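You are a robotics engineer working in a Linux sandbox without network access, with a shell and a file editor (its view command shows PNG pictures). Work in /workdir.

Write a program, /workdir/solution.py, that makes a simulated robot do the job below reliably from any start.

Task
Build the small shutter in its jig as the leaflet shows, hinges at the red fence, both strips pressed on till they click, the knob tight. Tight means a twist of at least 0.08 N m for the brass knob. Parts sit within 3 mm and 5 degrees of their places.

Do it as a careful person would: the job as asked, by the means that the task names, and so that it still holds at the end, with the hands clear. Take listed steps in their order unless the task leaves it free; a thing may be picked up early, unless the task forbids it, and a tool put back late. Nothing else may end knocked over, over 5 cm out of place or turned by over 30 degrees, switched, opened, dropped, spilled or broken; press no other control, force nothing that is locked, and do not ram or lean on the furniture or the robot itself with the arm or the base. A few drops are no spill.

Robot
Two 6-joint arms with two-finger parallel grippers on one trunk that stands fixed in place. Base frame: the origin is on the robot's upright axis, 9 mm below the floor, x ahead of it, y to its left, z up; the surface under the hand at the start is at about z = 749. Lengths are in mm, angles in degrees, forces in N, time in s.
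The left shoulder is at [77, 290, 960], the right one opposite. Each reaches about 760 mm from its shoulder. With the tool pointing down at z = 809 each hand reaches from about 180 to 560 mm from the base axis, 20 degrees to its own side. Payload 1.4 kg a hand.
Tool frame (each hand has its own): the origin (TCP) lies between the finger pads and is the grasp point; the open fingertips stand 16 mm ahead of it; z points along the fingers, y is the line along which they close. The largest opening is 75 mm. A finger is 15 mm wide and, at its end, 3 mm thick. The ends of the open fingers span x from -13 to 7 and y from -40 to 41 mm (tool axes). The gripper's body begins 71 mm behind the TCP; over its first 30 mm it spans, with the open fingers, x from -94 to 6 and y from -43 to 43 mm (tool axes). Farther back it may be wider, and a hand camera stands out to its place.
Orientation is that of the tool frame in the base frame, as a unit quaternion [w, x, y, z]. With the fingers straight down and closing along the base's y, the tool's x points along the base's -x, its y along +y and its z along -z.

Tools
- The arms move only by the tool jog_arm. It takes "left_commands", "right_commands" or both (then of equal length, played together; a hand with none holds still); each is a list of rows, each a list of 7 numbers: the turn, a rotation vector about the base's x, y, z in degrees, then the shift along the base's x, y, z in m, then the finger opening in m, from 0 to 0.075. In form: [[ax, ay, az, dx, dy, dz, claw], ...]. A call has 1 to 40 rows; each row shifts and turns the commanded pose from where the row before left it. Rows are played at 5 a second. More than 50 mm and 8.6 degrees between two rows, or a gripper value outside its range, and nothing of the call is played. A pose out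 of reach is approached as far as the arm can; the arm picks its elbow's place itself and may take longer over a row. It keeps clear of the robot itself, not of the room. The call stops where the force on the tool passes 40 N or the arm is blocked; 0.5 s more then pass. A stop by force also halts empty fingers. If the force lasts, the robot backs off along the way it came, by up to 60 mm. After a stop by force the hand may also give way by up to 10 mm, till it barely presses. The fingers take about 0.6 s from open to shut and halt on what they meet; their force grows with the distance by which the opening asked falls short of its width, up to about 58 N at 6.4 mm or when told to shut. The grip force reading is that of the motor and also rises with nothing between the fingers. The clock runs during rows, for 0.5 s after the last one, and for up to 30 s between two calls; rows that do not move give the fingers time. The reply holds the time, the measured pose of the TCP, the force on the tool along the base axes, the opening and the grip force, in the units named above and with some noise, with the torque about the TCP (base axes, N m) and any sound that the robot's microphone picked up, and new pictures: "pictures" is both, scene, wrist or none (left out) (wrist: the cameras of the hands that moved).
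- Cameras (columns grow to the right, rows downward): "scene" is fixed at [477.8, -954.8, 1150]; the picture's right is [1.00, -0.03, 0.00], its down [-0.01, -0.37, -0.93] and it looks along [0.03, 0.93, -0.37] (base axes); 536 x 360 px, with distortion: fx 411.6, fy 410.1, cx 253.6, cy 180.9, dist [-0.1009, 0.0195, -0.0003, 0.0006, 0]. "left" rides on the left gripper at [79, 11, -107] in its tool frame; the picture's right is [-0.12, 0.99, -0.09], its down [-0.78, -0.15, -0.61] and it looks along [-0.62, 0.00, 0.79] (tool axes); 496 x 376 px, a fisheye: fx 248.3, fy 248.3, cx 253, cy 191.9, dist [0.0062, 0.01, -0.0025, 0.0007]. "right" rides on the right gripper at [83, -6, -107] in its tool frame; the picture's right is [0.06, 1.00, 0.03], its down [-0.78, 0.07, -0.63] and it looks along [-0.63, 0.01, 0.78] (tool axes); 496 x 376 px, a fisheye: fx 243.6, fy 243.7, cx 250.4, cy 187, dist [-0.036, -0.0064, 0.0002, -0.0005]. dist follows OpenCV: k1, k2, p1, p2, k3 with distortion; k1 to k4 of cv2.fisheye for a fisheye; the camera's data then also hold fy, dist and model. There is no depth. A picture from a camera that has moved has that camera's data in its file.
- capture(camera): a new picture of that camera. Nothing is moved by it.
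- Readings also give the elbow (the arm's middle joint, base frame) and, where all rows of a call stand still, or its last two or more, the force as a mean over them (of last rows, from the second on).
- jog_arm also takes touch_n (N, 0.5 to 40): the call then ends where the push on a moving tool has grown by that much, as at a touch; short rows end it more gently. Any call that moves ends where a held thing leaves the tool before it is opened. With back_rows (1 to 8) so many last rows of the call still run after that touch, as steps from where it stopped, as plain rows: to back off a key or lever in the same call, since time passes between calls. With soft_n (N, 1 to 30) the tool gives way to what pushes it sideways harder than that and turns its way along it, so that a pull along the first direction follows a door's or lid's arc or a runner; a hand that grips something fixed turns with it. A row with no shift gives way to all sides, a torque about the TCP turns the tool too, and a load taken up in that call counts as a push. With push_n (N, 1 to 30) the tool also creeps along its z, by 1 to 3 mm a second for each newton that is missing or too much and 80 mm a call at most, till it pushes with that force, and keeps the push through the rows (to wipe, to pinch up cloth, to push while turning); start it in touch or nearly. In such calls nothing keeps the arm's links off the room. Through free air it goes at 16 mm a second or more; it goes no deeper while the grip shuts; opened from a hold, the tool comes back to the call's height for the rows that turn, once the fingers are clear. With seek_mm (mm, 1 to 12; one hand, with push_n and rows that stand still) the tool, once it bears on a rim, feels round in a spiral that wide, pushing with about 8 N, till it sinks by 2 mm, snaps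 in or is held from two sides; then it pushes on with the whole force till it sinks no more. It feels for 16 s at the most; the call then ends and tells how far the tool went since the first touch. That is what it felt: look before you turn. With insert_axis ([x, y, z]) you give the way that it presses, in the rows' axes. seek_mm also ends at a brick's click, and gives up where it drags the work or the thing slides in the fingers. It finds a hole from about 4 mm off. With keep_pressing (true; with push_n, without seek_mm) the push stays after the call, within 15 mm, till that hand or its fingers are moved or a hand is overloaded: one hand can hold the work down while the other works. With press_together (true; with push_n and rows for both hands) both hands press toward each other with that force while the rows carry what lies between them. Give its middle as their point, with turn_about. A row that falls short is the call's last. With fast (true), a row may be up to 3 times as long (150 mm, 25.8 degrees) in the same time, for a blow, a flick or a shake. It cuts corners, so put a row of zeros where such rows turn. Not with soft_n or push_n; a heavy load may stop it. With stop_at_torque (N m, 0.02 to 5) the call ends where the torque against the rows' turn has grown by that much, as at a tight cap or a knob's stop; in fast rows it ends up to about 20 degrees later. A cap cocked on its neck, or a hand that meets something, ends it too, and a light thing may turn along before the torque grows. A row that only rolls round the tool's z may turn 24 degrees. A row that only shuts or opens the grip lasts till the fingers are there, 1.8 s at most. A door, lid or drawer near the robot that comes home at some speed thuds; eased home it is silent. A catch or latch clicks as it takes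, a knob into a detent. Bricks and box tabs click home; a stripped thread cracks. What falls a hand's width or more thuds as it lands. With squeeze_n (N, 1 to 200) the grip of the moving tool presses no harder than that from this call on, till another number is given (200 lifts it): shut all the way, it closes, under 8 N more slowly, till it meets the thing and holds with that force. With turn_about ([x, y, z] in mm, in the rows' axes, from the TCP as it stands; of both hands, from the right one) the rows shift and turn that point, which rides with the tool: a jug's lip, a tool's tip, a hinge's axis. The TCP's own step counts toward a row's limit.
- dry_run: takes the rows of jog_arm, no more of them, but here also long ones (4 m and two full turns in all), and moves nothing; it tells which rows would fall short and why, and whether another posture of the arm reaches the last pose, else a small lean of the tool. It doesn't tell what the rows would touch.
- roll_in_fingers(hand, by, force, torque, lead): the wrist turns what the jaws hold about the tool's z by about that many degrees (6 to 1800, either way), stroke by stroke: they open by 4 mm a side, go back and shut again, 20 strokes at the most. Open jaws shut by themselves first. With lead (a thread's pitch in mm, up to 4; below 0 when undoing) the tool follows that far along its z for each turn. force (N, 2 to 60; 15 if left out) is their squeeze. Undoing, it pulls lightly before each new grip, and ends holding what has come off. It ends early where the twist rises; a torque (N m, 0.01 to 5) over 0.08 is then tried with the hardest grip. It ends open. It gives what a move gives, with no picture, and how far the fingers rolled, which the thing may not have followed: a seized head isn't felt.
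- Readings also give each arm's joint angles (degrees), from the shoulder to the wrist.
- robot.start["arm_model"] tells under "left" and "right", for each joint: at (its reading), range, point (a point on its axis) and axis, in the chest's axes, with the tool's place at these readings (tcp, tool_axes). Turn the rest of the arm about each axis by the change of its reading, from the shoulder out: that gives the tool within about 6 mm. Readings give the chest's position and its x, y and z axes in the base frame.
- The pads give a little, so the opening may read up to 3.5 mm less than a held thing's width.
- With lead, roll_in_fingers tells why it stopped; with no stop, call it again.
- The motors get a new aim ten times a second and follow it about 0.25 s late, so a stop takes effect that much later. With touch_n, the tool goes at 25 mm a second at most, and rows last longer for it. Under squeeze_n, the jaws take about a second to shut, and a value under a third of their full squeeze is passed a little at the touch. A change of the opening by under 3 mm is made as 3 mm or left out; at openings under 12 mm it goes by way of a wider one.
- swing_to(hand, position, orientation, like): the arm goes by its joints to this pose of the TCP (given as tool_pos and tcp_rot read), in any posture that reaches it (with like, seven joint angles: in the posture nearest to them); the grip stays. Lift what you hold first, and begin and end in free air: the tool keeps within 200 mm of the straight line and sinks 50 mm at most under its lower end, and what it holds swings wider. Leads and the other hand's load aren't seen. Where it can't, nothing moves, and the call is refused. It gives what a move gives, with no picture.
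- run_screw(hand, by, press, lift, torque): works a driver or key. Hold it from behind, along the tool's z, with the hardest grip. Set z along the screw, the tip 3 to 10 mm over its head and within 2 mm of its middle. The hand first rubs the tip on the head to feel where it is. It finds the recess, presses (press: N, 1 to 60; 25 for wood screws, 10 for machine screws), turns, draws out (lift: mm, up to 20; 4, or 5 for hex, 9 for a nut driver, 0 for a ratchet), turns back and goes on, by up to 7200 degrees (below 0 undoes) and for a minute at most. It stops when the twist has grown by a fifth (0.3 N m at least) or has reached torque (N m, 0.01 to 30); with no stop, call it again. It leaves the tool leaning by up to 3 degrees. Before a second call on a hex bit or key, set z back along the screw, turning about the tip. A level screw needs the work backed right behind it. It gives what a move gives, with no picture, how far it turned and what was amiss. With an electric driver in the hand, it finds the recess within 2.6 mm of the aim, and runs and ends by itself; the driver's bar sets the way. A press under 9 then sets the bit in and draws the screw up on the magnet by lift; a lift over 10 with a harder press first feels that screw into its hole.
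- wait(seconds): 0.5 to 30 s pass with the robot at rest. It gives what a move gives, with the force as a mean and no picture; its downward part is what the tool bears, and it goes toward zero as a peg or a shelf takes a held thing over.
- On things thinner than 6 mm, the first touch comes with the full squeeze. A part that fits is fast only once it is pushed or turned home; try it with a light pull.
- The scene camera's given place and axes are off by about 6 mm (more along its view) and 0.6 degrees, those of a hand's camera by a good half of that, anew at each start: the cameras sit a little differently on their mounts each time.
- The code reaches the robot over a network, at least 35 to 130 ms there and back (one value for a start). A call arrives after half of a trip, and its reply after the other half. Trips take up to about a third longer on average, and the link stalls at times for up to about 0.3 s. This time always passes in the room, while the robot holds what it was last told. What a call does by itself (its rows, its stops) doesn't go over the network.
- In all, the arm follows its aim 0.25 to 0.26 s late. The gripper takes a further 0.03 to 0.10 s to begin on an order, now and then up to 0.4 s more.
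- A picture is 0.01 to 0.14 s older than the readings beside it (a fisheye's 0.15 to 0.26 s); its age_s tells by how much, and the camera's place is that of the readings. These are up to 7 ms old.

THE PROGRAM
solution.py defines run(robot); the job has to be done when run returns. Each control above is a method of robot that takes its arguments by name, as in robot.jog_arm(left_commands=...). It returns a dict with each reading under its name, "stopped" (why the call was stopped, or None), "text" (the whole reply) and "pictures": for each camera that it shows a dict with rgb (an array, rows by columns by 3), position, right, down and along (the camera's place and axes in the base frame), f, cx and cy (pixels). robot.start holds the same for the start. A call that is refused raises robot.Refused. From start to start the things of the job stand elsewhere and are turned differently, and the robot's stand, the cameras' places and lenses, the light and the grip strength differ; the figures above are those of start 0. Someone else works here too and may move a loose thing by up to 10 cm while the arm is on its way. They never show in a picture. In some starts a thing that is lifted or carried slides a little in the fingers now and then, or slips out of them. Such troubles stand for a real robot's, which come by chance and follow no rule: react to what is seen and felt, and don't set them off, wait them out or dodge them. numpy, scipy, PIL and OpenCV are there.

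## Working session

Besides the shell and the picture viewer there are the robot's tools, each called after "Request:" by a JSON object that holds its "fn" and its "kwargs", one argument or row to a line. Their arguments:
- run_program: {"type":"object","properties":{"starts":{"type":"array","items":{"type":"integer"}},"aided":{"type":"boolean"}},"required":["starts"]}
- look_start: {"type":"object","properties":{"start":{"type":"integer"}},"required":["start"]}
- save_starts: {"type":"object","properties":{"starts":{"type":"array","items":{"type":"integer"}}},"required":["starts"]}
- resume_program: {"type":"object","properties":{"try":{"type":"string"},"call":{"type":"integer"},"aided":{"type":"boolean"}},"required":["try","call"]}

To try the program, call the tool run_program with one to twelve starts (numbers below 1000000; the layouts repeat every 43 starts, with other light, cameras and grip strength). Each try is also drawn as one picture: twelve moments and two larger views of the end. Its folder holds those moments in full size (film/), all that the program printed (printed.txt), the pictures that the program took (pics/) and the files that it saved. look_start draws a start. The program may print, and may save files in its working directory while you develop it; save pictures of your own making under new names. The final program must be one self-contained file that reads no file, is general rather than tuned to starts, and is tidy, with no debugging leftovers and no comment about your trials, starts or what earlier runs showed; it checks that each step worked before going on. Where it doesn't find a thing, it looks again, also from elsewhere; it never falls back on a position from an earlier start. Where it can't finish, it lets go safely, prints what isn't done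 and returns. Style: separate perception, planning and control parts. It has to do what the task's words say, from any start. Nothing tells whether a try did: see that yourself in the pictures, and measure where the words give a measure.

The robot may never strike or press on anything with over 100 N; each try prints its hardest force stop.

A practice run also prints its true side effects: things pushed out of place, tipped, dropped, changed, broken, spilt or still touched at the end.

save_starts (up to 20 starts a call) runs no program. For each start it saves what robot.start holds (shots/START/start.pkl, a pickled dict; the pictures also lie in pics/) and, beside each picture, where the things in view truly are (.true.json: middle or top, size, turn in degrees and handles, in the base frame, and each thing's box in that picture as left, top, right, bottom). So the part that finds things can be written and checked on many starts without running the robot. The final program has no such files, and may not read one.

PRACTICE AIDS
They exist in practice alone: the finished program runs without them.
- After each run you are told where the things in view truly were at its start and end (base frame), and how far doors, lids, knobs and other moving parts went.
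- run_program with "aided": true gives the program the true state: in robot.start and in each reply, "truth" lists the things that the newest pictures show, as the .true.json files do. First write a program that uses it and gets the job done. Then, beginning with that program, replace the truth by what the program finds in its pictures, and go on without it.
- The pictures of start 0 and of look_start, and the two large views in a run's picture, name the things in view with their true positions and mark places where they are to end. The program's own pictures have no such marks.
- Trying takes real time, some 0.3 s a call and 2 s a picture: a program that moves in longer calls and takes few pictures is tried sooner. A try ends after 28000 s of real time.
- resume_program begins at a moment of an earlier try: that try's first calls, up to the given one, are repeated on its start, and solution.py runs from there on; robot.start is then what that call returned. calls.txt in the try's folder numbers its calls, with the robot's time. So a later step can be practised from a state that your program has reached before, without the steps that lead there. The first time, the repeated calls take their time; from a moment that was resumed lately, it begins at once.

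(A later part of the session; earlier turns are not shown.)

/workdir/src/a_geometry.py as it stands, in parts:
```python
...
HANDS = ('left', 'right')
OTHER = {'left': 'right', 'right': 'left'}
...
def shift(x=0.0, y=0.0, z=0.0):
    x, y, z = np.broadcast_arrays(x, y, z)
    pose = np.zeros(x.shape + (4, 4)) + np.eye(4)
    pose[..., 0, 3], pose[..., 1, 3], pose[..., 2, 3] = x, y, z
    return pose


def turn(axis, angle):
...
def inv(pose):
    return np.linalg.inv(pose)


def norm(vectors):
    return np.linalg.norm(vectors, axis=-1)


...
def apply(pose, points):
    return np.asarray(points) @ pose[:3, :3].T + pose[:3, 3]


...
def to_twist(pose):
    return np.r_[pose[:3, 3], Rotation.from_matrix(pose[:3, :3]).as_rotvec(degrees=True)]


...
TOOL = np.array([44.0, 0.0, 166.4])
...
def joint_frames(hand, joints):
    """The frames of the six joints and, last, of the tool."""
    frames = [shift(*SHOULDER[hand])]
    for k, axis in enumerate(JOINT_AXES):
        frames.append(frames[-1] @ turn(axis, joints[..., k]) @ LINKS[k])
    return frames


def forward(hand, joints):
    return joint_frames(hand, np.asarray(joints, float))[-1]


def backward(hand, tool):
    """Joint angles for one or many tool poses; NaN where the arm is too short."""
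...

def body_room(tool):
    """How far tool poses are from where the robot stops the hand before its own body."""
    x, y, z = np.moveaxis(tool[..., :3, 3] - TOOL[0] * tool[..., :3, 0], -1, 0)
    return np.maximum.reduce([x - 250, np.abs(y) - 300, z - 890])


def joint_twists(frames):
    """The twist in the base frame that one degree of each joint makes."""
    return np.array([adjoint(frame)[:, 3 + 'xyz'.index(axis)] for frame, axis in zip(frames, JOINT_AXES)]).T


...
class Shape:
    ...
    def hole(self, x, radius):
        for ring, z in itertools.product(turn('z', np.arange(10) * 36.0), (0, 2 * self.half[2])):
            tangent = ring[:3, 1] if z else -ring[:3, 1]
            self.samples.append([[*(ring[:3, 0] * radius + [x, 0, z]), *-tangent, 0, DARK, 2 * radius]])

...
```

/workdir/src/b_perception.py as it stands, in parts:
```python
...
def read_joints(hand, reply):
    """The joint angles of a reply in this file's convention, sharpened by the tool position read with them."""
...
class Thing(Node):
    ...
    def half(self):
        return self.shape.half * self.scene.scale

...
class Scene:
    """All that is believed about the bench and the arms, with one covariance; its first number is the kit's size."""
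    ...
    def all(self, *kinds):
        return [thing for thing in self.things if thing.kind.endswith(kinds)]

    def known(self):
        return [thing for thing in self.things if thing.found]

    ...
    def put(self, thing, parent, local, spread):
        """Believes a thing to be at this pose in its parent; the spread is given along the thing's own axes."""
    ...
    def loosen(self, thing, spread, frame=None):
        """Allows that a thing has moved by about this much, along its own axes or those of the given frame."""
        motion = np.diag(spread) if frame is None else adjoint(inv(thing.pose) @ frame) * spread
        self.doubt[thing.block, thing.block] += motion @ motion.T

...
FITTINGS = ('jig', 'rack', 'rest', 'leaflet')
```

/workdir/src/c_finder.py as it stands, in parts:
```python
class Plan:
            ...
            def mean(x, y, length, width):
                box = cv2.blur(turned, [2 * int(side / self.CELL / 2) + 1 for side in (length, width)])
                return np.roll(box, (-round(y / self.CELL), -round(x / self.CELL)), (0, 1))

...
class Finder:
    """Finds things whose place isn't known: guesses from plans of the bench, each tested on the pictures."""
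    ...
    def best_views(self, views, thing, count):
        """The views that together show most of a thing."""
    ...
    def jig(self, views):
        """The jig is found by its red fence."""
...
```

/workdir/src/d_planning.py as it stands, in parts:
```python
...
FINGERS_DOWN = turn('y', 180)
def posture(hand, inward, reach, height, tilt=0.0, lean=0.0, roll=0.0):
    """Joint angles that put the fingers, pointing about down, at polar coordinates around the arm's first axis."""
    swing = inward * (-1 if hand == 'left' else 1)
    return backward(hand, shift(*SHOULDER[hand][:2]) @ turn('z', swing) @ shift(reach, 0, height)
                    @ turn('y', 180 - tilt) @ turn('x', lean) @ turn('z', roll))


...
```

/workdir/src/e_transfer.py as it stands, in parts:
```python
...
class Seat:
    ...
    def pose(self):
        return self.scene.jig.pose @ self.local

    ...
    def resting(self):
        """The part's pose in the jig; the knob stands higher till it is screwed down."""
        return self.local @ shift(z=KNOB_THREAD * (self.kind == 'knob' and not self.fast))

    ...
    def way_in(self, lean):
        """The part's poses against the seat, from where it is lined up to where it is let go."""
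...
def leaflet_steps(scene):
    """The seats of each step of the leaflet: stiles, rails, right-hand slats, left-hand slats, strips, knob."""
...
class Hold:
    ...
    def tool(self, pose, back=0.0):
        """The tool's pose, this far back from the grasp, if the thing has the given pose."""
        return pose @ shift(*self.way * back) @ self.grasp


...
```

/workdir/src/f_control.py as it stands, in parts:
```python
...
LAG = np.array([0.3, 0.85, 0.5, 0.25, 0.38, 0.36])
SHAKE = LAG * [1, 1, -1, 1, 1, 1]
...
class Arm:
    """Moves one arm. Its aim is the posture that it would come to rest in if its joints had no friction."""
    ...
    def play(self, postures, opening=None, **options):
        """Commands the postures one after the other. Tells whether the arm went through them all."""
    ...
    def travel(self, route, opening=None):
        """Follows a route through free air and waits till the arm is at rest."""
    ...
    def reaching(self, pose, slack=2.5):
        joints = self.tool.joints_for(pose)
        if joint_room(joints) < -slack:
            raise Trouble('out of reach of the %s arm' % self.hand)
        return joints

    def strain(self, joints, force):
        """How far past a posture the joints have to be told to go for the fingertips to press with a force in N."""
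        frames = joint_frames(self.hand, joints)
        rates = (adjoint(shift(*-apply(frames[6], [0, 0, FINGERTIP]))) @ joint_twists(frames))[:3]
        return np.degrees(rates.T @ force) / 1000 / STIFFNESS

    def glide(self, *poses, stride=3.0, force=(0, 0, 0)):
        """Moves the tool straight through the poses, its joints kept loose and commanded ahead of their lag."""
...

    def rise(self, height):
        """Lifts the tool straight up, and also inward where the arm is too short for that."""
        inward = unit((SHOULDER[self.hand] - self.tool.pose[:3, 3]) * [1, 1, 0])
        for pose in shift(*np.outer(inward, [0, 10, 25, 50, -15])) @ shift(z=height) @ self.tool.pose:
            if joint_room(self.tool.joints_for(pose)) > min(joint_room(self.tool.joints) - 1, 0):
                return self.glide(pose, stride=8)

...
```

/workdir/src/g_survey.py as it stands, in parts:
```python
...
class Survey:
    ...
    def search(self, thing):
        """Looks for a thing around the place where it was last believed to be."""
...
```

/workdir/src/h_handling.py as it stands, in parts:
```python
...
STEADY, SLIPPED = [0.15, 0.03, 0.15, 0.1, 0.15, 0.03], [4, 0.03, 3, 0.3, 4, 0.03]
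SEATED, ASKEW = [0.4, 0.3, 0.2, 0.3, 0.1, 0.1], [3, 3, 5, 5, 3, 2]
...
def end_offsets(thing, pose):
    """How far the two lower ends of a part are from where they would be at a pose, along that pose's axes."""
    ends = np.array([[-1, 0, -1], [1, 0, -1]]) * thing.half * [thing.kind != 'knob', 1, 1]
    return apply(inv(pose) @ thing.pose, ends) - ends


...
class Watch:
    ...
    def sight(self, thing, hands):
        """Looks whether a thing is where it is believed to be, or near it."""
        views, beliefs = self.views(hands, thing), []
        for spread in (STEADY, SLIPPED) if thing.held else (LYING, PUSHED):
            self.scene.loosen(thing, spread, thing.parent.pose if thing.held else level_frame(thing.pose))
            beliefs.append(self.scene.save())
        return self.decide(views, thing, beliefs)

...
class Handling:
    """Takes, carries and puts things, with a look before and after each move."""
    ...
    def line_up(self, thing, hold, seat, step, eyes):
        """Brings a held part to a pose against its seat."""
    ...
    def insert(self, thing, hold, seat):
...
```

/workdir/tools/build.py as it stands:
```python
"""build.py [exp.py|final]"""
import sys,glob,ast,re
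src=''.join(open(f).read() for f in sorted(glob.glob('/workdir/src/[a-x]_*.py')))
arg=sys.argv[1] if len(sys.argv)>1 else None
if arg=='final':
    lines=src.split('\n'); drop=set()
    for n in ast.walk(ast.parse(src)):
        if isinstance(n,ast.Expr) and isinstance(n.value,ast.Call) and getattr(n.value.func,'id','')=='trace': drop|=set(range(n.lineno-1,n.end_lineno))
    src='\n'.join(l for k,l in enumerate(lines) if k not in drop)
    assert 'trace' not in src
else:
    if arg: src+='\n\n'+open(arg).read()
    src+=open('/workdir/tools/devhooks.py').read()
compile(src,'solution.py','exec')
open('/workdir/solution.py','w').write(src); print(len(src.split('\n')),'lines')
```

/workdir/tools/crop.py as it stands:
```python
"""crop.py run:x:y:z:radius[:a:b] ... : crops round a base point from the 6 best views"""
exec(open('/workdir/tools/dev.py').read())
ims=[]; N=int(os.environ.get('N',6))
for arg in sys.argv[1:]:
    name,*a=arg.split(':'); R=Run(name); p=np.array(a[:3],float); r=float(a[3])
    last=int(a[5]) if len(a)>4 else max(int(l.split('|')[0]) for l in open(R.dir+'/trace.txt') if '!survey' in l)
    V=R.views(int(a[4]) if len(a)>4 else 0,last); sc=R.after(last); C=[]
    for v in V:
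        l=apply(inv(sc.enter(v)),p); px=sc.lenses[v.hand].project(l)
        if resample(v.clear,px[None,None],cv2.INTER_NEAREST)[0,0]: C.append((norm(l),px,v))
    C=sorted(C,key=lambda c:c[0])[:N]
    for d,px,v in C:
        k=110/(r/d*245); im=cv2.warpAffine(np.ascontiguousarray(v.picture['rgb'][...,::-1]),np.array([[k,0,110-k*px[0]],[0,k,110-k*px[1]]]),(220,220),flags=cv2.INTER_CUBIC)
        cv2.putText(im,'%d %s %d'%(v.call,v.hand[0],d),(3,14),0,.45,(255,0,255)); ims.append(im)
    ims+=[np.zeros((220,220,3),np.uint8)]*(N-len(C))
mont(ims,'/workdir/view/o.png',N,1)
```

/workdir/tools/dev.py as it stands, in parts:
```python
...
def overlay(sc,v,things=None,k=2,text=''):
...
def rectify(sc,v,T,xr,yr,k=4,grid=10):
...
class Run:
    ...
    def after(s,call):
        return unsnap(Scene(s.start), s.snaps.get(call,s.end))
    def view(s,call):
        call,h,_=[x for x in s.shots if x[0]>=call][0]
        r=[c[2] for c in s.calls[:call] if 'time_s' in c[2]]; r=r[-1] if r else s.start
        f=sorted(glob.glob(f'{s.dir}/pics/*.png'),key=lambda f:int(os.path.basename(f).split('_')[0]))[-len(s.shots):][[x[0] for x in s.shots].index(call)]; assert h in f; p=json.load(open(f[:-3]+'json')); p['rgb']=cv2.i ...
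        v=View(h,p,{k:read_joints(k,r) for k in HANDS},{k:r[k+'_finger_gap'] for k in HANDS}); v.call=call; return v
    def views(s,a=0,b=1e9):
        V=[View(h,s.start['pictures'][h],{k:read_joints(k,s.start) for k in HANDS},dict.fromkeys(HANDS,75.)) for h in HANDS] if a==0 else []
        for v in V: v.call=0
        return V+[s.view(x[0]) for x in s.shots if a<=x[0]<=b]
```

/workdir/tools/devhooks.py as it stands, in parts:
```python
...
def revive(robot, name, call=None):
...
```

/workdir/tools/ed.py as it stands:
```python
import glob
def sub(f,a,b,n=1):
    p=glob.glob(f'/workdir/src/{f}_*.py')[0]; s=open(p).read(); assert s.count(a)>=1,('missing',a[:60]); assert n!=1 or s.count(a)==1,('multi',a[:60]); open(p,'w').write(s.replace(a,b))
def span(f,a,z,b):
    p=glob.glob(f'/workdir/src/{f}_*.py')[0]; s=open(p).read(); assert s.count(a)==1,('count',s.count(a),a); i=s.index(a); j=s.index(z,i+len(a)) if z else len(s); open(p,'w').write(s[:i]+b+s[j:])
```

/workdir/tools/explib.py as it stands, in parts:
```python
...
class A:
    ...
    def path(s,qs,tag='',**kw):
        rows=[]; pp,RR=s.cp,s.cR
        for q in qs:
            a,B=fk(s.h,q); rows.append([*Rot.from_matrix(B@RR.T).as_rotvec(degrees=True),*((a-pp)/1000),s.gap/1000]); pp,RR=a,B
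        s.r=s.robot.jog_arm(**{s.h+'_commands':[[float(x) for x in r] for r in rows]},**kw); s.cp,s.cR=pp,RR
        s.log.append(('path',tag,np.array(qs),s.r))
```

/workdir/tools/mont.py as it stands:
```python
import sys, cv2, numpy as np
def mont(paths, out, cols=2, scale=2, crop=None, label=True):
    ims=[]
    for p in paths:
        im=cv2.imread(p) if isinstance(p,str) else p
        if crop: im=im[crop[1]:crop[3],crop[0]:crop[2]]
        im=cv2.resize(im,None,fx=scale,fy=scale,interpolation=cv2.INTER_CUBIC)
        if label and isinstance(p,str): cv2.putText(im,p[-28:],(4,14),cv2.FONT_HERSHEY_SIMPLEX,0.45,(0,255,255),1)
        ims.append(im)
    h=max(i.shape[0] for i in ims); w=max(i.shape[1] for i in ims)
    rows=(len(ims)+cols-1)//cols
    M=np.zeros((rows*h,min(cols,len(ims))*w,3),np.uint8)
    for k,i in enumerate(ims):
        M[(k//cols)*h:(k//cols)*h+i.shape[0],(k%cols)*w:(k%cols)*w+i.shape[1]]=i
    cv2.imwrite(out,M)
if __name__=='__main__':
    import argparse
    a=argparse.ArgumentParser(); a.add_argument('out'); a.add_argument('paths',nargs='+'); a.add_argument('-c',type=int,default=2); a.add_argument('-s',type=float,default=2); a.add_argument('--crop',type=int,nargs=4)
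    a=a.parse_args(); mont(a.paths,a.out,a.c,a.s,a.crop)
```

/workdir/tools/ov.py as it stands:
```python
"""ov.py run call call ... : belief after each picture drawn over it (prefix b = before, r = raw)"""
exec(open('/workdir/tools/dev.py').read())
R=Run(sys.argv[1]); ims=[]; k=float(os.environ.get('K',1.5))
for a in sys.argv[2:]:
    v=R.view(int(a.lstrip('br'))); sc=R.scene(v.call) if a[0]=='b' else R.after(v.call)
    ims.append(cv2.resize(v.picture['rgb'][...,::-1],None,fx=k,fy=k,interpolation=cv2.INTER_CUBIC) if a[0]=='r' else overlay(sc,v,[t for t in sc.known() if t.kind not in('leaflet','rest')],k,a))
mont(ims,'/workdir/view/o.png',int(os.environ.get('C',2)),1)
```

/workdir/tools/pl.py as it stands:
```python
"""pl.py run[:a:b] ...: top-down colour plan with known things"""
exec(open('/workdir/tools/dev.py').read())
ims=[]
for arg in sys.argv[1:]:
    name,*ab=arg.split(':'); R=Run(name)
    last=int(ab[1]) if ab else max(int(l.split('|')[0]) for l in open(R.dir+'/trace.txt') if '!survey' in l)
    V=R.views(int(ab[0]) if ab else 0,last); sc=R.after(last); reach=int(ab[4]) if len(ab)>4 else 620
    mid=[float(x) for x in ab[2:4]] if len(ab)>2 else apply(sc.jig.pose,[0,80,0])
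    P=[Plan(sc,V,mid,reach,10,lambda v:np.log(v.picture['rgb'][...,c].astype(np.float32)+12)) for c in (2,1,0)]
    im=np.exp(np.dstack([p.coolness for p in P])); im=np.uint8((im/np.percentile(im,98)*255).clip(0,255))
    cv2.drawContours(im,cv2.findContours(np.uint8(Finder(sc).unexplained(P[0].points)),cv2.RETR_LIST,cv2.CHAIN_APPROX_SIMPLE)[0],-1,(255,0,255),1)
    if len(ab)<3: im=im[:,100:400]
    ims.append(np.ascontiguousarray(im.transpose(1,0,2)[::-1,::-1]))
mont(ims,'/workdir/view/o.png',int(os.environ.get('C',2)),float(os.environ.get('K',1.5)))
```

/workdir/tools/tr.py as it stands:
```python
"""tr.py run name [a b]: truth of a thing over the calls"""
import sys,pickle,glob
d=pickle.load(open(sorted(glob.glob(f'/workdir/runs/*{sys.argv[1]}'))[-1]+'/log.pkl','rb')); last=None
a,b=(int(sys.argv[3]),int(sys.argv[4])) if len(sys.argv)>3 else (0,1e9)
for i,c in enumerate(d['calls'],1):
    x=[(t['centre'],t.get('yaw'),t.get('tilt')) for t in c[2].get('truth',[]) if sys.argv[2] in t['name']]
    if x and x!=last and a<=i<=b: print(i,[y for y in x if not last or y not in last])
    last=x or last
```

View /workdir/view/o.png

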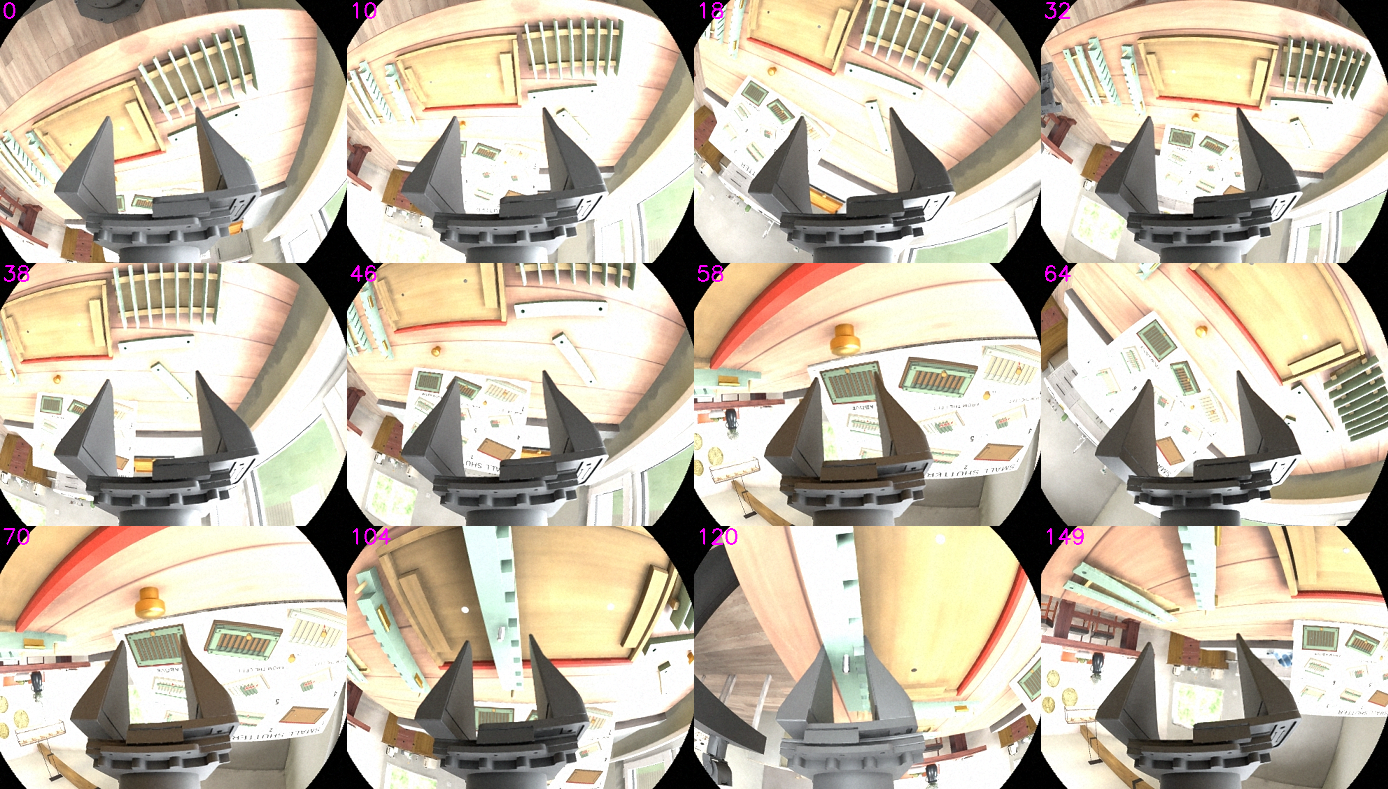

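```bash
cd /workdir
cat > /tmp/a.py <<'E'
exec(open('/workdir/tools/dev.py').read())
R=Run('028_start9')
for c in (192,193,228,229):
    r=R.calls[c-1][2]; j=read_joints('right',r); F=joint_frames('right',j); print(c,j.round(),F[3][:3,3].round(),F[6][:3,3].round(),body_room(F[6]).round(),[str(v)[:200] for k,v in r.items() if 'reach' in k])
E
python3 /tmp/a.py; awk -F'|' '$1>=440&&$1<=482 || $1>=625&&$1<=644' runs/028_start11/trace.txt | grep -E ' (in|lined|inserted|move|sits|gripped|sight) ' | cut -c1-170 | tail -48
```

```text
192 [64. 62. 55. 49. 16. 50.] [ 277.  149. 1026.] [302. 172. 784.] 92.0 []
193 [64. 62. 55. 49. 16. 50.] [ 277.  149. 1025.] [301. 172. 782.] 91.0 ["row 2 (row 2: the arm would meet the robot's body; short by 4.0 mm and 0.0 degrees)"]
228 [68. 64. 46. 57. 16. 54.] [ 252.  171. 1045.] [273. 193. 802.] 64.0 []
229 [68. 64. 47. 56. 16. 54.] [ 251.  171. 1040.] [272. 193. 797.] 63.0 ["row 3 (row 3: the arm would meet the robot's body; short by 4.0 mm and 0.0 degrees)"]
443|930 gripped 29.40 30.63 [-1.03  0.6  -0.19  0.1  -0.1  -0.01]
444|933 move three-hole strip 1.05 True right right False True
448|940 sight three-hole strip [106.  61.  52.  31.] [ 1.88  0.05 -0.61  0.01 -0.75 -0.07]
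448|940 sight three-hole strip [105.  59.  52.  35.] [ 2.66  0.1  -0.28  0.04 -1.25 -0.07]
454|952 sight three-hole strip [100.  71.  52.  30.] [ 0.32 -0.04  0.05  0.16  0.06  0.01]
454|952 sight three-hole strip [101.  71.  51.  37.] [ 1.17 -0.07  0.48  0.11  0.05  0.04]
454|952 lined 1.29 [-1.2  -0.47  0.72 -1.2  -0.17  0.3 ] [0.31 0.26 0.29 0.81 0.19 0.08]
455|955 inserted [-2.46  1.7  16.55 -2.53  2.86 10.12]
456|958 inserted [-4.31  2.69 15.8  -4.39  2.63  8.72]
459|960 sight three-hole strip [100.  72.  52.   7.] [-0.09  0.01  0.56  0.02  0.13 -0.09]
459|960 sight three-hole strip [97. 69. 49. 33.] [ 2.98  0.08  3.37  0.3   0.66 -0.16]
459|960 in three-hole strip right 0.00 [-1.5  6.1 21.5 -1.7  4.5 10.8]
461|965 move three-hole strip 1.66 True right right False True
466|974 sight three-hole strip [150. 102.  48.  46.] [-1.54 -0.12 -0.74 -0.27  1.69  0.11]
466|974 sight three-hole strip [151. 103.  48.  46.] [-1.66 -0.25 -0.79 -0.53  1.9   0.22]
471|983 sight three-hole strip [145. 101.  44.  40.] [-0.21 -0.04 -0.09 -0.06  0.13  0.07]
471|983 sight three-hole strip [144.  98.  44.  40.] [-0.44 -0.07 -0.21 -0.19  0.14  0.09]
471|983 lined 1.21 [-0.75 -0.08  3.2  -0.75  0.9   1.6 ] [0.31 0.26 0.3  0.62 0.15 0.07]
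472|986 inserted [-1.37  2.87 14.6  -1.4   2.26 10.41]
473|989 inserted [-1.33  3.34 13.74 -1.37  1.85  9.51]
476|991 sight three-hole strip [131.  26.  43.  13.] [ 0.  0.  0.  0.  0. -0.]
476|991 sight three-hole strip [132.  82.  44.  40.] [ 0.62 -0.04  2.82 -0.02  3.38  0.05]
476|991 in three-hole strip right 2.50 [-0.6  4.5 26.4 -1.5  2.2  3.7]
478|996 move three-hole strip 1.18 True right right False True
630|1299 sight two-hole strip [77. 63. 58. 41.] [-0.15 -0.04 -0.4  -0.05 -0.05  0.12]
630|1299 sight two-hole strip [77. 63. 58. 40.] [-0.35 -0.23 -1.11 -0.22 -0.21  0.26]
630|1299 lined 3.58 [ 2.06 -2.36 -8.7   2.05 -2.18 -6.89] [0.35 0.31 0.46 0.42 0.2  0.09]
634|1304 sight two-hole strip [75. 64. 60. 46.] [ 0.21  0.02 -0.69 -0.06 -0.37  0.01]
634|1304 sight two-hole strip [75. 64. 60. 46.] [ 0.65 -0.07 -1.81 -0.14 -0.85  0.06]
634|1304 lined 1.14 [-0.74 -0.72 -0.22 -0.74 -0.82  1.54] [0.32 0.27 0.41 0.36 0.18 0.08]
635|1307 inserted [-1.48  0.59  3.5  -1.49  1.32  1.9 ]
636|1310 inserted [-2.22  0.63  3.68 -2.25  2.04 -0.28]
639|1313 sight two-hole strip [77. 65. 58. 19.] [ 0.08 -0.13  0.07 -0.04  0.    0.08]
639|1313 sight two-hole strip [73. 58. 60. 24.] [ 0.57 -0.16  2.25 -0.1  -0.8   0.1 ]
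639|1313 in two-hole strip right 5.00 [-1.7 -0.5  2.4 -1.7  1.1 -1.5]
644|1318 sight two-hole strip [144.  88.  55.  32.] [-0.05  0.83  0.14 -0.01 -0.07  0.02]
644|1318 sight two-hole strip [143. 131.  55.  38.] [ 1.15  3.59 -1.11 -1.39 -1.01  0.05]
644|1318 sits two-hole strip [143. 131.  55.  38.] [-0.4  2.9  0.1 -0.4  4.4  1.6]
```

```bash
cd /workdir && cat > exp/dry.py <<'E'
def run(robot):
    import re
    scene = Scene(robot.start); arms = {h: Arm(robot, scene, h) for h in HANDS}
    for h in HANDS: arms[h].travel([posture(h, -40, 270, 970)])
    h = 'right'
    for y in (-640, -560, -480, -400, -300, -200, -100, 0, 80):
        o = []
        for x in (200, 240, 260, 275, 290, 305):
            zs = np.arange(880, 715, -5.)
            P = [backward(h, shift(x, y, z) @ FINGERS_DOWN) for z in zs]
            P = [np.r_[P[0][0], arms[h].aim[1:]]] + P
            rows = []; last = arms[h].aim
            for j in P:
                b, a = forward(h, last), forward(h, j); last = j
                rows.append([*map(float, np.r_[to_twist(a @ inv(b))[3:], (a - b)[:3, 3] / 1000]), 0.075])
            m = re.search(r'\(row (\d+): (.*?);', robot.dry_run(**{h + '_commands': rows})['text'])
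            o.append('%d:%s' % (x, '%d%s' % (zs[max(int(m[1]) - 2, 0)], 'B' if 'body' in m[2] else 'j') if m else '-'))
        print(y, *o)
E
python3 tools/build.py exp/dry.py; rm -f view/o.png; K=1.45 C=2 python3 tools/ov.py 028_start11 453 454 r458 r459
```

```text
2451 lines
```

Request:
{"fn": "run_program", "kwargs": {
  "starts": [16],
  "aided": true
}}

```text
start 16: the program ran to its end; ended at 11 s after 56 calls; force stops 0; side effects: none; picture: runs/029_start16/film.png
truly, at the start (base frame, mm): hinged stile middle [435.0, -230.0, 755.0], turned -164.0 degrees; studded stile middle [393.0, -153.0, 760.0], turned -160.0 degrees; cross rail middle [395.0, 381.0, 745.0], turned 19.0 degrees; cross rail middle [556.0, 395.0, 745.0], turned -54.0 degrees; louver slat middle [238.0, 495.0, 757.0], turned -81.0 degrees; louver slat middle [243.0, 466.0, 757.0], turned -81.0 degrees; louver slat middle [247.0, 438.0, 757.0], turned -81.0 degrees; louver slat middle [252.0, 409.0, 757.0], turned -81.0 degrees; louver slat middle [256.0, 381.0, 757.0], turned -81.0 degrees; louver slat middle [261.0, 352.0, 757.0], turned -81.0 degrees; louver slat middle [266.0, 323.0, 757.0], turned -81.0 degrees; louver slat middle [270.0, 295.0, 757.0], turned -81.0 degrees; two-hole strip middle [542.0, -365.0, 755.0], turned -160.0 degrees; three-hole strip middle [514.0, -296.0, 755.0], turned -154.0 degrees; brass knob middle [472.0, 175.0, 750.0], turned 121.0 degrees; slat rack middle [254.0, 395.0, 746.0], turned -81.0 degrees
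truly, at the end (base frame, mm): hinged stile middle [435.0, -230.0, 755.0], turned -164.0 degrees; studded stile middle [393.0, -153.0, 760.0], turned -160.0 degrees; cross rail middle [395.0, 381.0, 745.0], turned 19.0 degrees; cross rail middle [556.0, 395.0, 745.0], turned -54.0 degrees; louver slat middle [238.0, 495.0, 757.0], turned -81.0 degrees; louver slat middle [243.0, 466.0, 757.0], turned -81.0 degrees; louver slat middle [247.0, 438.0, 757.0], turned -81.0 degrees; louver slat middle [252.0, 409.0, 757.0], turned -81.0 degrees; louver slat middle [256.0, 381.0, 757.0], turned -81.0 degrees; louver slat middle [261.0, 352.0, 757.0], turned -81.0 degrees; louver slat middle [266.0, 323.0, 757.0], turned -81.0 degrees; louver slat middle [270.0, 295.0, 757.0], turned -81.0 degrees; two-hole strip middle [542.0, -365.0, 755.0], turned -160.0 degrees; three-hole strip middle [514.0, -296.0, 755.0], turned -154.0 degrees; brass knob middle [472.0, 175.0, 750.0], turned 121.0 degrees; slat rack middle [254.0, 395.0, 746.0], turned -81.0 degrees
-640 200:- 240:- 260:- 275:- 290:- 305:-
-560 200:- 240:- 260:- 275:- 290:- 305:-
-480 200:- 240:- 260:- 275:- 290:- 305:-
-400 200:750B 240:750B 260:735B 275:- 290:- 305:-
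-300 200:880B 240:750B 260:735B 275:- 290:- 305:-
-200 200:750B 240:750B 260:735B 275:- 290:- 305:-
-100 200:750B 240:750B 260:735B 275:- 290:- 305:-
0 200:750B 240:750B 260:735B 275:- 290:- 305:-
80 200:750B 240:750B 260:735B 275:- 290:- 305:-
calls 56 pics 0 cpu 0
```

View /workdir/view/o.png

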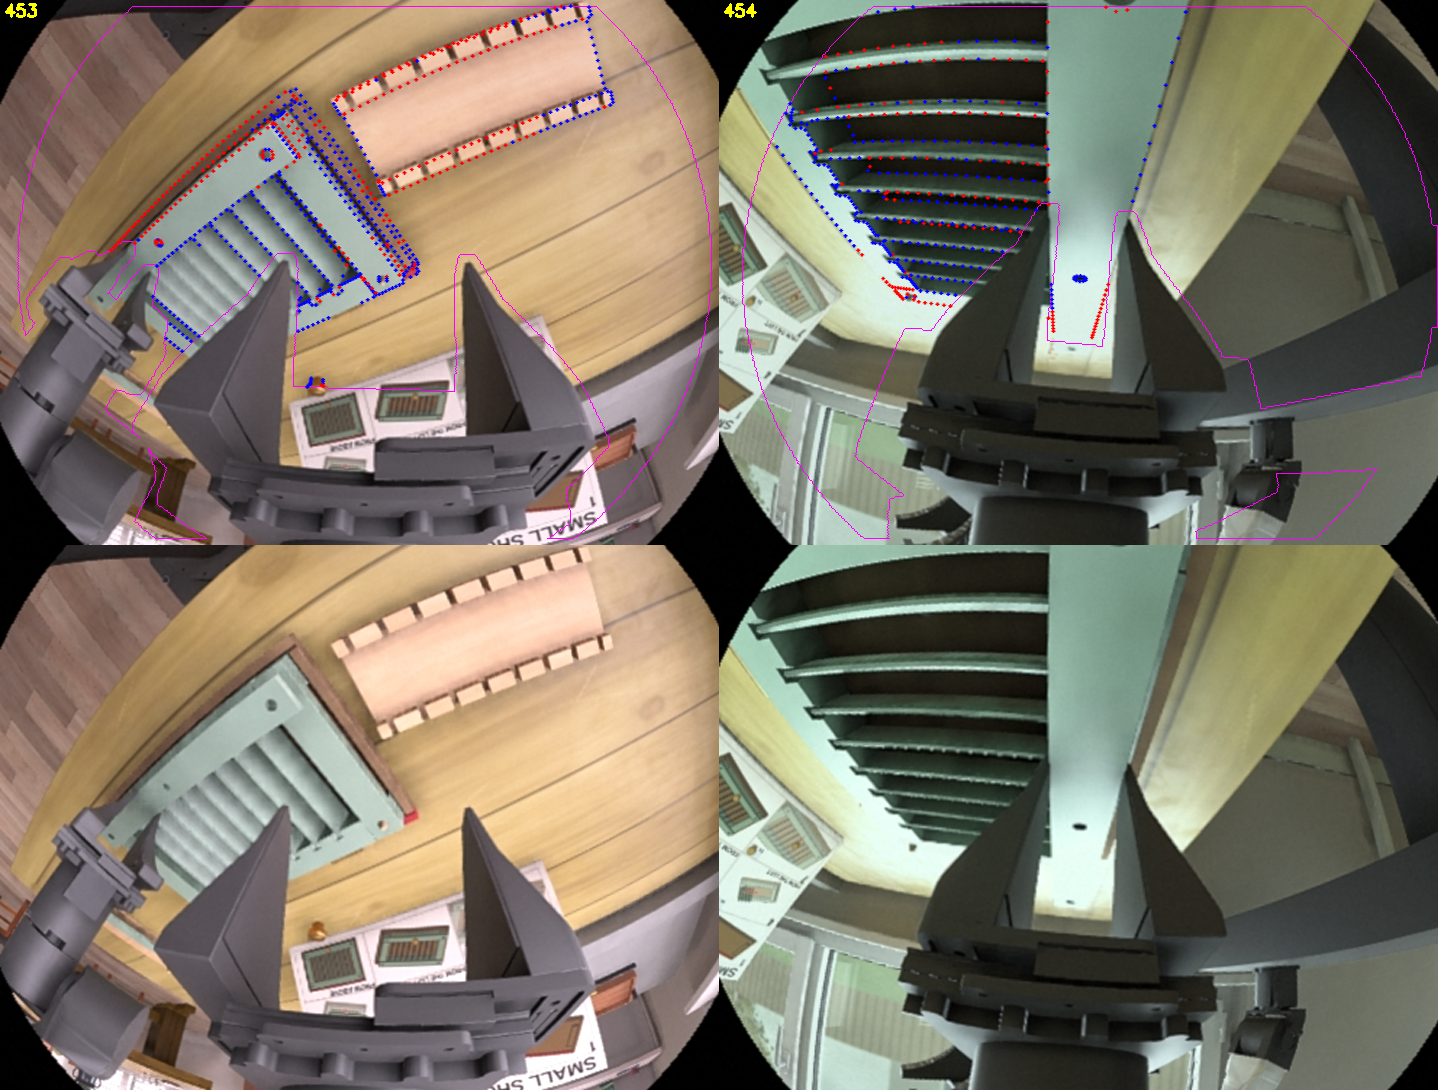

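```bash
cd /workdir && cat > /tmp/a.py <<'E'
exec(open('/workdir/tools/dev.py').read())
R=Run('028_start9')
for c in (193,229):
    r=R.calls[c-1][2]; j=read_joints('right',r); print(apply(forward('right',j),[[85,0,-110],[95,0,-118]]))
E
python3 /tmp/a.py; cat > /tmp/e.py <<'E'
import sys; sys.path.insert(0,'tools')
from ed import *
span('a','''def body_room(tool):''','''def joint_twists''','''def body_room(tool):
    """How far tool poses are from where the robot stops the hand or its camera before its own stand."""
    rooms = []
    for point, corner in (([-TOOL[0], 0, 0, 1], [245, 300, 890]), ([85, 0, -110, 1], [195, 450, 872])):
        rooms.append((np.abs((tool @ point)[..., :3]) - corner).max(-1))
    return np.minimum(*rooms)


''')
sub('f','''    def rise(self, height):''','''    def feel_in(self, start, end, force, rows=79):
        """Sinks slowly from one pose to the next while a growing sideways force goes round, till a peg finds its hole."""
        start, end = self.reaching(start), self.reaching(end)
        ahead = LAG * np.clip((end - start) / 0.1, -1, 1)
        shares = np.linspace(0, 1, rows)
        forces = turn('z', 57 * np.arange(rows))[:, :3, 0] * (0.3 + force * shares[:, None])
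        self.play([start + share * (end - start) + 0.5 * ahead + 0.5 * SHAKE * (-1) ** k + self.strain(end, forces[k])
                   for k, share in enumerate(shares)] + [end])

    def rise(self, height):''')
E
python3 /tmp/e.py; cat > exp/peg.py <<'E'
def run(robot):
    scene, arms, survey = revive(robot, RUN, CALL); H = Handling(scene, arms, survey)
    thing = [t for t in scene.things if t.held][0]; hand = thing.parent.hand; arm = arms[hand]
    seat = [s for s in sum(leaflet_steps(scene), []) if s.kind == thing.kind][0]
    hold = SimpleNamespace(hand=hand, width=2 * thing.half[1]); eyes = [OTHER[hand], hand]
    way = seat.way_in(LEAN); at = lambda z, o=(0, 0): seat.pose @ shift(*o, z - 7) @ way[0]
    for r, a in TRIES:
        o = r * turn('z', a)[:2, 0]
        scene.loosen(thing, np.multiply(SLIPPED, 0.3), arm.tool.pose)
        H.line_up(thing, hold, seat, shift(*o) @ way[0], eyes)
        mid = lambda: end_offsets(thing, at(0)).mean(0).round(1)
        m = [mid()]
        arm.glide(at(-1, o) @ inv(thing.local)); m.append(mid())
        arm.feel_in(at(-1, o) @ inv(thing.local), at(-4.5, o) @ inv(thing.local), FORCE); m.append(mid())
        arm.glide(at(-DOWN) @ inv(thing.local)); m.append(mid())
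        H.watch.sight(thing, eyes); m.append(mid())
        print(r, a, *m)
        arm.glide(at(7) @ inv(thing.local), stride=5)
RUN, CALL, LEAN, FORCE, DOWN = '028_start11', 454, 0, 2.2, 8
TRIES = [(0, 0)] + [(1.5, a) for a in (0, 90, 180, 270)] + [(3, a) for a in (45, 135, 225, 315)]
E
python3 tools/build.py exp/peg.py
```

```text
[[185.56 145.52 854.96]
 [173.65 142.9  858.88]]
[[157.45 166.87 870.47]
 [145.57 164.25 874.49]]
2464 lines
```

Request:
{"fn": "resume_program", "kwargs": {
  "try": "028_start11",
  "call": 454,
  "aided": true
}}

```text
start 11: the program ran to its end; ended at 1218 s after 104 calls; force stops 0; side effects: shutter knob strip is still touched; picture: runs/030_start11/film.png
truly, at the start (base frame, mm): hinged stile middle [536.0, -129.0, 761.0], turned 14.0 degrees; studded stile middle [519.0, -225.0, 766.0], turned 16.0 degrees; cross rail middle [532.0, 392.0, 751.0], turned 5.0 degrees; cross rail middle [686.0, 478.0, 751.0], turned 79.0 degrees; louver slat middle [403.0, 465.0, 763.0], turned -86.0 degrees; louver slat middle [405.0, 435.0, 763.0], turned -86.0 degrees; louver slat middle [407.0, 405.0, 763.0], turned -86.0 degrees; louver slat middle [409.0, 376.0, 763.0], turned -86.0 degrees; louver slat middle [411.0, 346.0, 763.0], turned -86.0 degrees; louver slat middle [413.0, 316.0, 763.0], turned -86.0 degrees; louver slat middle [425.0, 287.0, 763.0], turned -87.0 degrees; louver slat middle [425.0, 258.0, 763.0], turned -86.0 degrees; two-hole strip middle [646.0, -308.0, 759.0], turned -166.0 degrees; three-hole strip middle [666.0, -367.0, 759.0], turned -171.0 degrees; brass knob middle [708.0, 44.0, 756.0], turned 170.0 degrees; slat rack middle [410.0, 361.0, 751.0], turned -86.0 degrees
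truly, at the end (base frame, mm): hinged stile middle [560.0, 81.0, 770.0], turned -81.0 degrees; studded stile middle [397.0, 56.0, 775.0], turned -82.0 degrees; cross rail middle [456.0, 204.0, 774.0], turned -81.0 degrees; cross rail middle [497.0, -67.0, 774.0], turned 99.0 degrees; louver slat middle [492.0, -28.0, 768.0], turned -81.0 degrees; louver slat middle [488.0, 0.0, 768.0], turned -81.0 degrees; louver slat middle [484.0, 28.0, 768.0], turned -81.0 degrees; louver slat middle [464.0, 165.0, 768.0], turned -81.0 degrees; louver slat middle [468.0, 138.0, 768.0], turned -81.0 degrees; louver slat middle [472.0, 110.0, 768.0], turned -81.0 degrees; louver slat middle [476.0, 83.0, 768.0], turned -81.0 degrees; louver slat middle [480.0, 55.0, 768.0], turned -81.0 degrees; two-hole strip middle [646.0, -308.0, 759.0], turned -166.0 degrees; three-hole strip middle [397.0, 55.0, 810.0], turned -81.0 degrees; brass knob middle [708.0, 44.0, 756.0], turned 170.0 degrees; slat rack middle [410.0, 361.0, 751.0], turned -87.0 degrees
0 0 [ 1.2 -0.   5.7] [-0.3 -0.2 -0.1] [-1.1  0.1 -4.7] [-1.3  0.7 -5.8] [-0.9  0.5 -5.5]
1.5 0 [ 2.  -1.1  5.6] [ 2.6 -0.5  1.2] [-3.2 -0.3 -0.9] [-4.   0.4 -1.2] [-4.6  0.1 -0.2]
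1.5 90 [0.9 1.6 5.6] [-0.7  2.7  0.4] [-1.  -0.1 -5.5] [ 0.1  0.5 -7. ] [-0.1  0.1 -6.9]
1.5 180 [-1.  -0.2  6.6] [-2.1  1.6 -0.1] [-1.7  0.1 -5. ] [ 0.5 -0.1 -7.8] [-0.  -0.6 -7.7]
1.5 270 [-0.7 -1.   8.2] [ 0.4 -1.2 -0.3] [-0.9 -0.6 -5.1] [-1.2  0.7 -7.3] [-1.3  1.  -6.9]
3 45 [2.6 2.7 9.3] [2.7 1.9 1.1] [ 1.1  0.5 -5.6] [-0.2  1.6 -6.7] [-0.2  1.2 -6.5]
3 135 [-2.9  2.9  9.7] [-2.   2.1  1. ] [-6.5  2.  -0.9] [-5.   2.6 -1.4] [-5.6  2.2 -0. ]
3 225 [-2.5 -1.8  8.2] [-2.4 -3.4 -0.4] [-4.3 -1.2 -1.1] [-2.8  0.4 -1.8] [-2.6  0.6 -0.3]
3 315 [ 2.3 -3.1  6. ] [ 2.6 -1.7  1.4] [-0.  -0.9 -6.2] [-0.2 -0.  -6.8] [-0.1  0.3 -6.5]
calls 104 pics 40 cpu 4
```

```bash
cd /workdir && cat > /tmp/e.py <<'E'
import sys; sys.path.insert(0,'tools')
from ed import *
span('f','''    def feel_in(self''','''    def rise(self, height):''','''    def feel_in(self, pose, rows=79):
        """Bears down lightly at a pose while a growing sideways force goes round, so that a peg finds its hole."""
        joints = self.reaching(pose)
        ahead = LAG * np.clip(self.strain(joints, [0, 0, -10]), -1, 1) * [0, 1, 1, 0, 0, 0]
        forces = turn('z', 57 * np.arange(rows))[:, :3, :3] @ np.linspace([0.3, 0, -1.2], [2.4, 0, -3], rows)[..., None]
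        self.play([joints + 0.5 * ahead + 0.5 * SHAKE * (-1) ** k + self.strain(joints, force[:, 0])
                   for k, force in enumerate(forces)] + [joints + self.strain(joints, [0, 0, -3])])

''')
E
python3 /tmp/e.py; sed -i 's/arm.feel_in(at(-1, o).*FORCE)/arm.feel_in(at(-0.5, o) @ inv(thing.local))/; s/print(r, a, \*m)/print(r, a, *m[1:3], m[4])/' exp/peg.py; python3 tools/build.py exp/peg.py
```

```text
2463 lines
```

Request:
{"fn": "resume_program", "kwargs": {
  "try": "028_start11",
  "call": 454
}}

```text
start 11: the program ran to its end; ended at 1216 s after 103 calls; force stops 0; side effects: shutter knob strip is still touched; picture: runs/031_start11/film.png
truly, at the start (base frame, mm): hinged stile middle [536.0, -129.0, 761.0], turned 14.0 degrees; studded stile middle [519.0, -225.0, 766.0], turned 16.0 degrees; cross rail middle [532.0, 392.0, 751.0], turned 5.0 degrees; cross rail middle [686.0, 478.0, 751.0], turned 79.0 degrees; louver slat middle [403.0, 465.0, 763.0], turned -86.0 degrees; louver slat middle [405.0, 435.0, 763.0], turned -86.0 degrees; louver slat middle [407.0, 405.0, 763.0], turned -86.0 degrees; louver slat middle [409.0, 376.0, 763.0], turned -86.0 degrees; louver slat middle [411.0, 346.0, 763.0], turned -86.0 degrees; louver slat middle [413.0, 316.0, 763.0], turned -86.0 degrees; louver slat middle [425.0, 287.0, 763.0], turned -87.0 degrees; louver slat middle [425.0, 258.0, 763.0], turned -86.0 degrees; two-hole strip middle [646.0, -308.0, 759.0], turned -166.0 degrees; three-hole strip middle [666.0, -367.0, 759.0], turned -171.0 degrees; brass knob middle [708.0, 44.0, 756.0], turned 170.0 degrees; slat rack middle [410.0, 361.0, 751.0], turned -86.0 degrees
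truly, at the end (base frame, mm): hinged stile middle [560.0, 81.0, 770.0], turned -81.0 degrees; studded stile middle [397.0, 56.0, 775.0], turned -81.0 degrees; cross rail middle [456.0, 203.0, 774.0], turned -81.0 degrees; cross rail middle [497.0, -68.0, 774.0], turned 99.0 degrees; louver slat middle [492.0, -28.0, 768.0], turned -81.0 degrees; louver slat middle [488.0, 0.0, 768.0], turned -81.0 degrees; louver slat middle [484.0, 27.0, 768.0], turned -81.0 degrees; louver slat middle [463.0, 165.0, 768.0], turned -81.0 degrees; louver slat middle [467.0, 137.0, 768.0], turned -81.0 degrees; louver slat middle [471.0, 110.0, 768.0], turned -81.0 degrees; louver slat middle [475.0, 82.0, 768.0], turned -81.0 degrees; louver slat middle [479.0, 55.0, 768.0], turned -81.0 degrees; two-hole strip middle [646.0, -308.0, 759.0], turned -166.0 degrees; three-hole strip middle [397.0, 54.0, 807.0], turned -81.0 degrees; brass knob middle [708.0, 44.0, 756.0], turned 170.0 degrees; slat rack middle [410.0, 361.0, 751.0], turned -87.0 degrees
0 0 [0.2 0.  2.1] [ 1.  -2.2 -9.9] [-0.2 -0.4 -8.2]
1.5 0 [ 1.9  0.5 -0.2] [ 0.7 -1.9 -8. ] [-0.3  0.1 -8.9]
1.5 90 [-0.4  3.2  1.9] [ 1.9 -0.7 -8.2] [ -0.2   0.5 -10.5]
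1.5 180 [-1.3  1.3  0.1] [ 1.2 -1.4 -9.6] [ -0.1  -1.2 -10.5]
1.5 270 [-0.6  0.8  3.6] [  0.4  -1.9 -10.6] [-0.9  0.8 -8.4]
3 45 [1.4 2.6 0.7] [ 1.8 -0.6 -7.6] [ 0.8 -0.3 -9.2]
3 135 [-3.9  1.6  0.5] [  0.4  -1.2 -10.3] [  0.3  -0.9 -10.7]
3 225 [-2.7 -1.7  0.9] [ 0.7 -1.3 -8.6] [ 0.2 -0.2 -8.4]
3 315 [ 2.5 -2.1  0.2] [ 1.1 -2.3 -7.2] [ 0.2  0.8 -5. ]
calls 103 pics 40 cpu 4
```

```bash
cd /workdir
grep -E '^(639|644)\|' runs/028_start11/trace.txt | grep fixed; cat > /tmp/a.py <<'E'
exec(open('/workdir/tools/dev.py').read())
R=Run('028_start11'); sc=R.after(644); t=sc.all('two-hole strip')[0]; seat=leaflet_steps(sc)[-2][0]
for x in sc.known():
    if x.parent is sc.jig and x.kind not in FITTINGS:
        s=min([s for s in sum(leaflet_steps(sc),[]) if s.kind==x.kind],key=lambda s:norm((s.local-x.local)[:3,3])); print(s.name[:8],to_twist(inv(s.local)@x.local).round(1),end='')
print(sc.scale)
sc.put(t,sc.jig,seat.resting,SEATED)
mont([overlay(sc,R.view(c),[t,sc.jig],2.2)[:620,200:950] for c in (643,644)],'/workdir/view/o.png',2,1)
E
rm -f view/o.png; python3 /tmp/a.py
```

```text
639|1313 fixed left 46/65 0/1 0/0 24/28 0/0 13/14 22/23 12/13 12/13 11/12 9/10 0/0 0/0 0/0
639|1313 fixed right 0/0 0/0 0/10 8/11 65/85 15/17 0/18 13/16 12/14 11/13 0/0 17/18 16/18 15/16
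644|1318 fixed left 56/73 0/0 0/0 26/29 0/0 13/14 23/24 12/13 12/13 11/12 9/10 0/0 0/0 0/0
644|1318 fixed right 0/19 0/0 2/13 18/33 79/113 30/32 0/4 17/19 17/19 16/19 17/19 36/37 25/38 13/28
hinged s [ 0.2  0.2  0.   0.2 -0.  -0. ]studded  [ 0.  -0.4 -0.   0.2  0.  -0. ]left cro [ 0.1 -0.  -0.  -0.1 -0.  -0.1]three-ho [-0.1  0.3 -0.1 -0.1 -0.  -0.1]slat 4 f [ 0.3  0.1 -0.2 -0.5  0.  -0. ]right cr [-0.3 -0.8 -0.2 -0.3 -0.1 -0.1]slat 5 f [ 0.2  0.3 -0.3 -0.5  0.1 -0. ]slat 6 f [-0.3  0.3 -0.3 -0.5  0.  -0. ]slat 7 f [ 0.2  0.4 -0.2 -0.3  0.  -0. ]slat 8 f [-0.   0.2 -0.  -0.2  0.  -0. ]slat 3 f [-0.1  0.2 -0.2 -0.3 -0.  -0. ]slat 2 f [ 0.2  0.1 -0.1 -0.4 -0.  -0. ]slat 1 f [ 0.3  0.1 -0.1 -0.2 -0.  -0.1]0.9906315236228307
```

View /workdir/view/o.png

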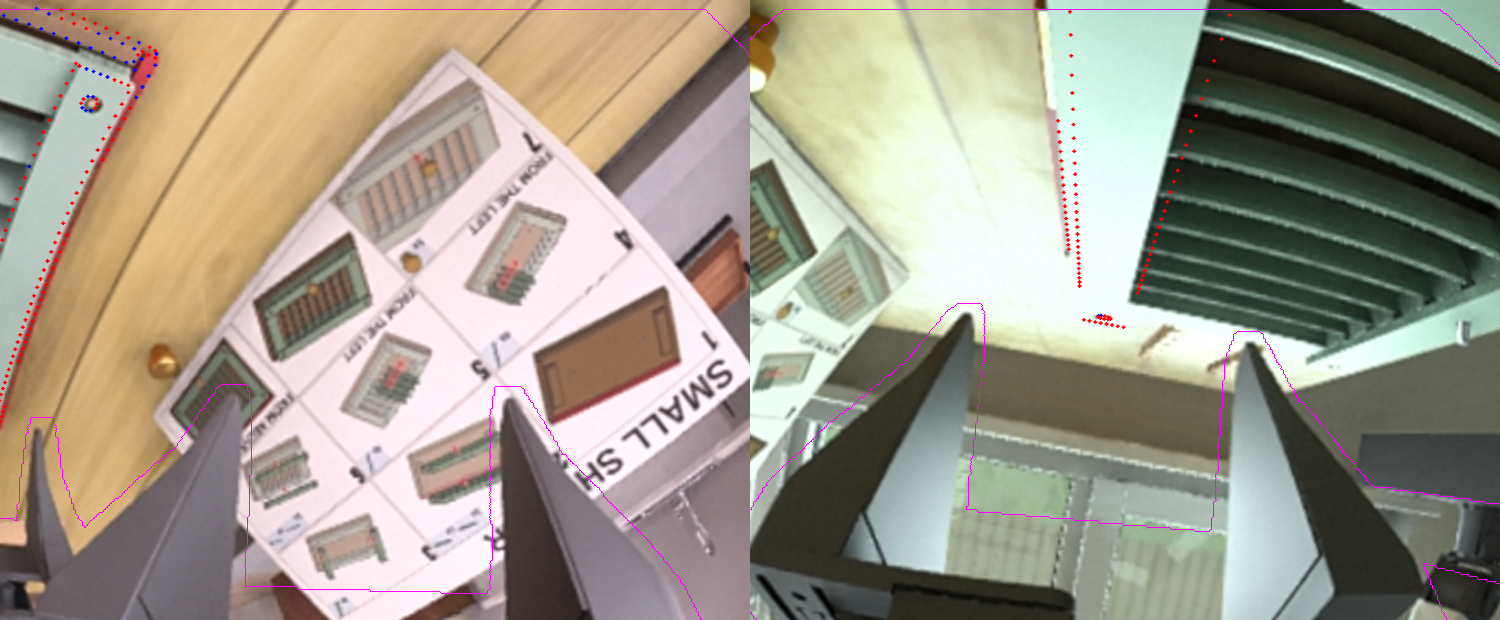

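```bash
cd /workdir && cat > /tmp/a.py <<'E'
exec(open('/workdir/tools/dev.py').read())
R=Run('028_start11'); sc=R.after(644); seat=leaflet_steps(sc)[-2][0]; T=sc.jig.pose@seat.resting@shift(z=4)
ims=[rectify(sc,R.view(c),T,(-180,180),(-35,35),4) for c in (643,646,648)]
sc=R.after(607); t=sc.all('two-hole strip')[0]; V=Finder(sc).best_views(R.views(1,28),t,1)
ims+=[rectify(sc,V[0],t.pose@shift(z=3.5),(-180,180),(-35,35),4)]
mont(ims,'/workdir/view/o.png',1,1)
E
rm -f view/o.png; python3 /tmp/a.py; python3 tools/tr.py 028_start11 two-hole 636 660
```

```text
636 [([554.0, 81.0, 789.0], -82.0, 5)]
637 [([554.0, 81.0, 788.0], -82.0, 5)]
640 [([557.0, 81.0, 786.0], -82.0, 0)]
```

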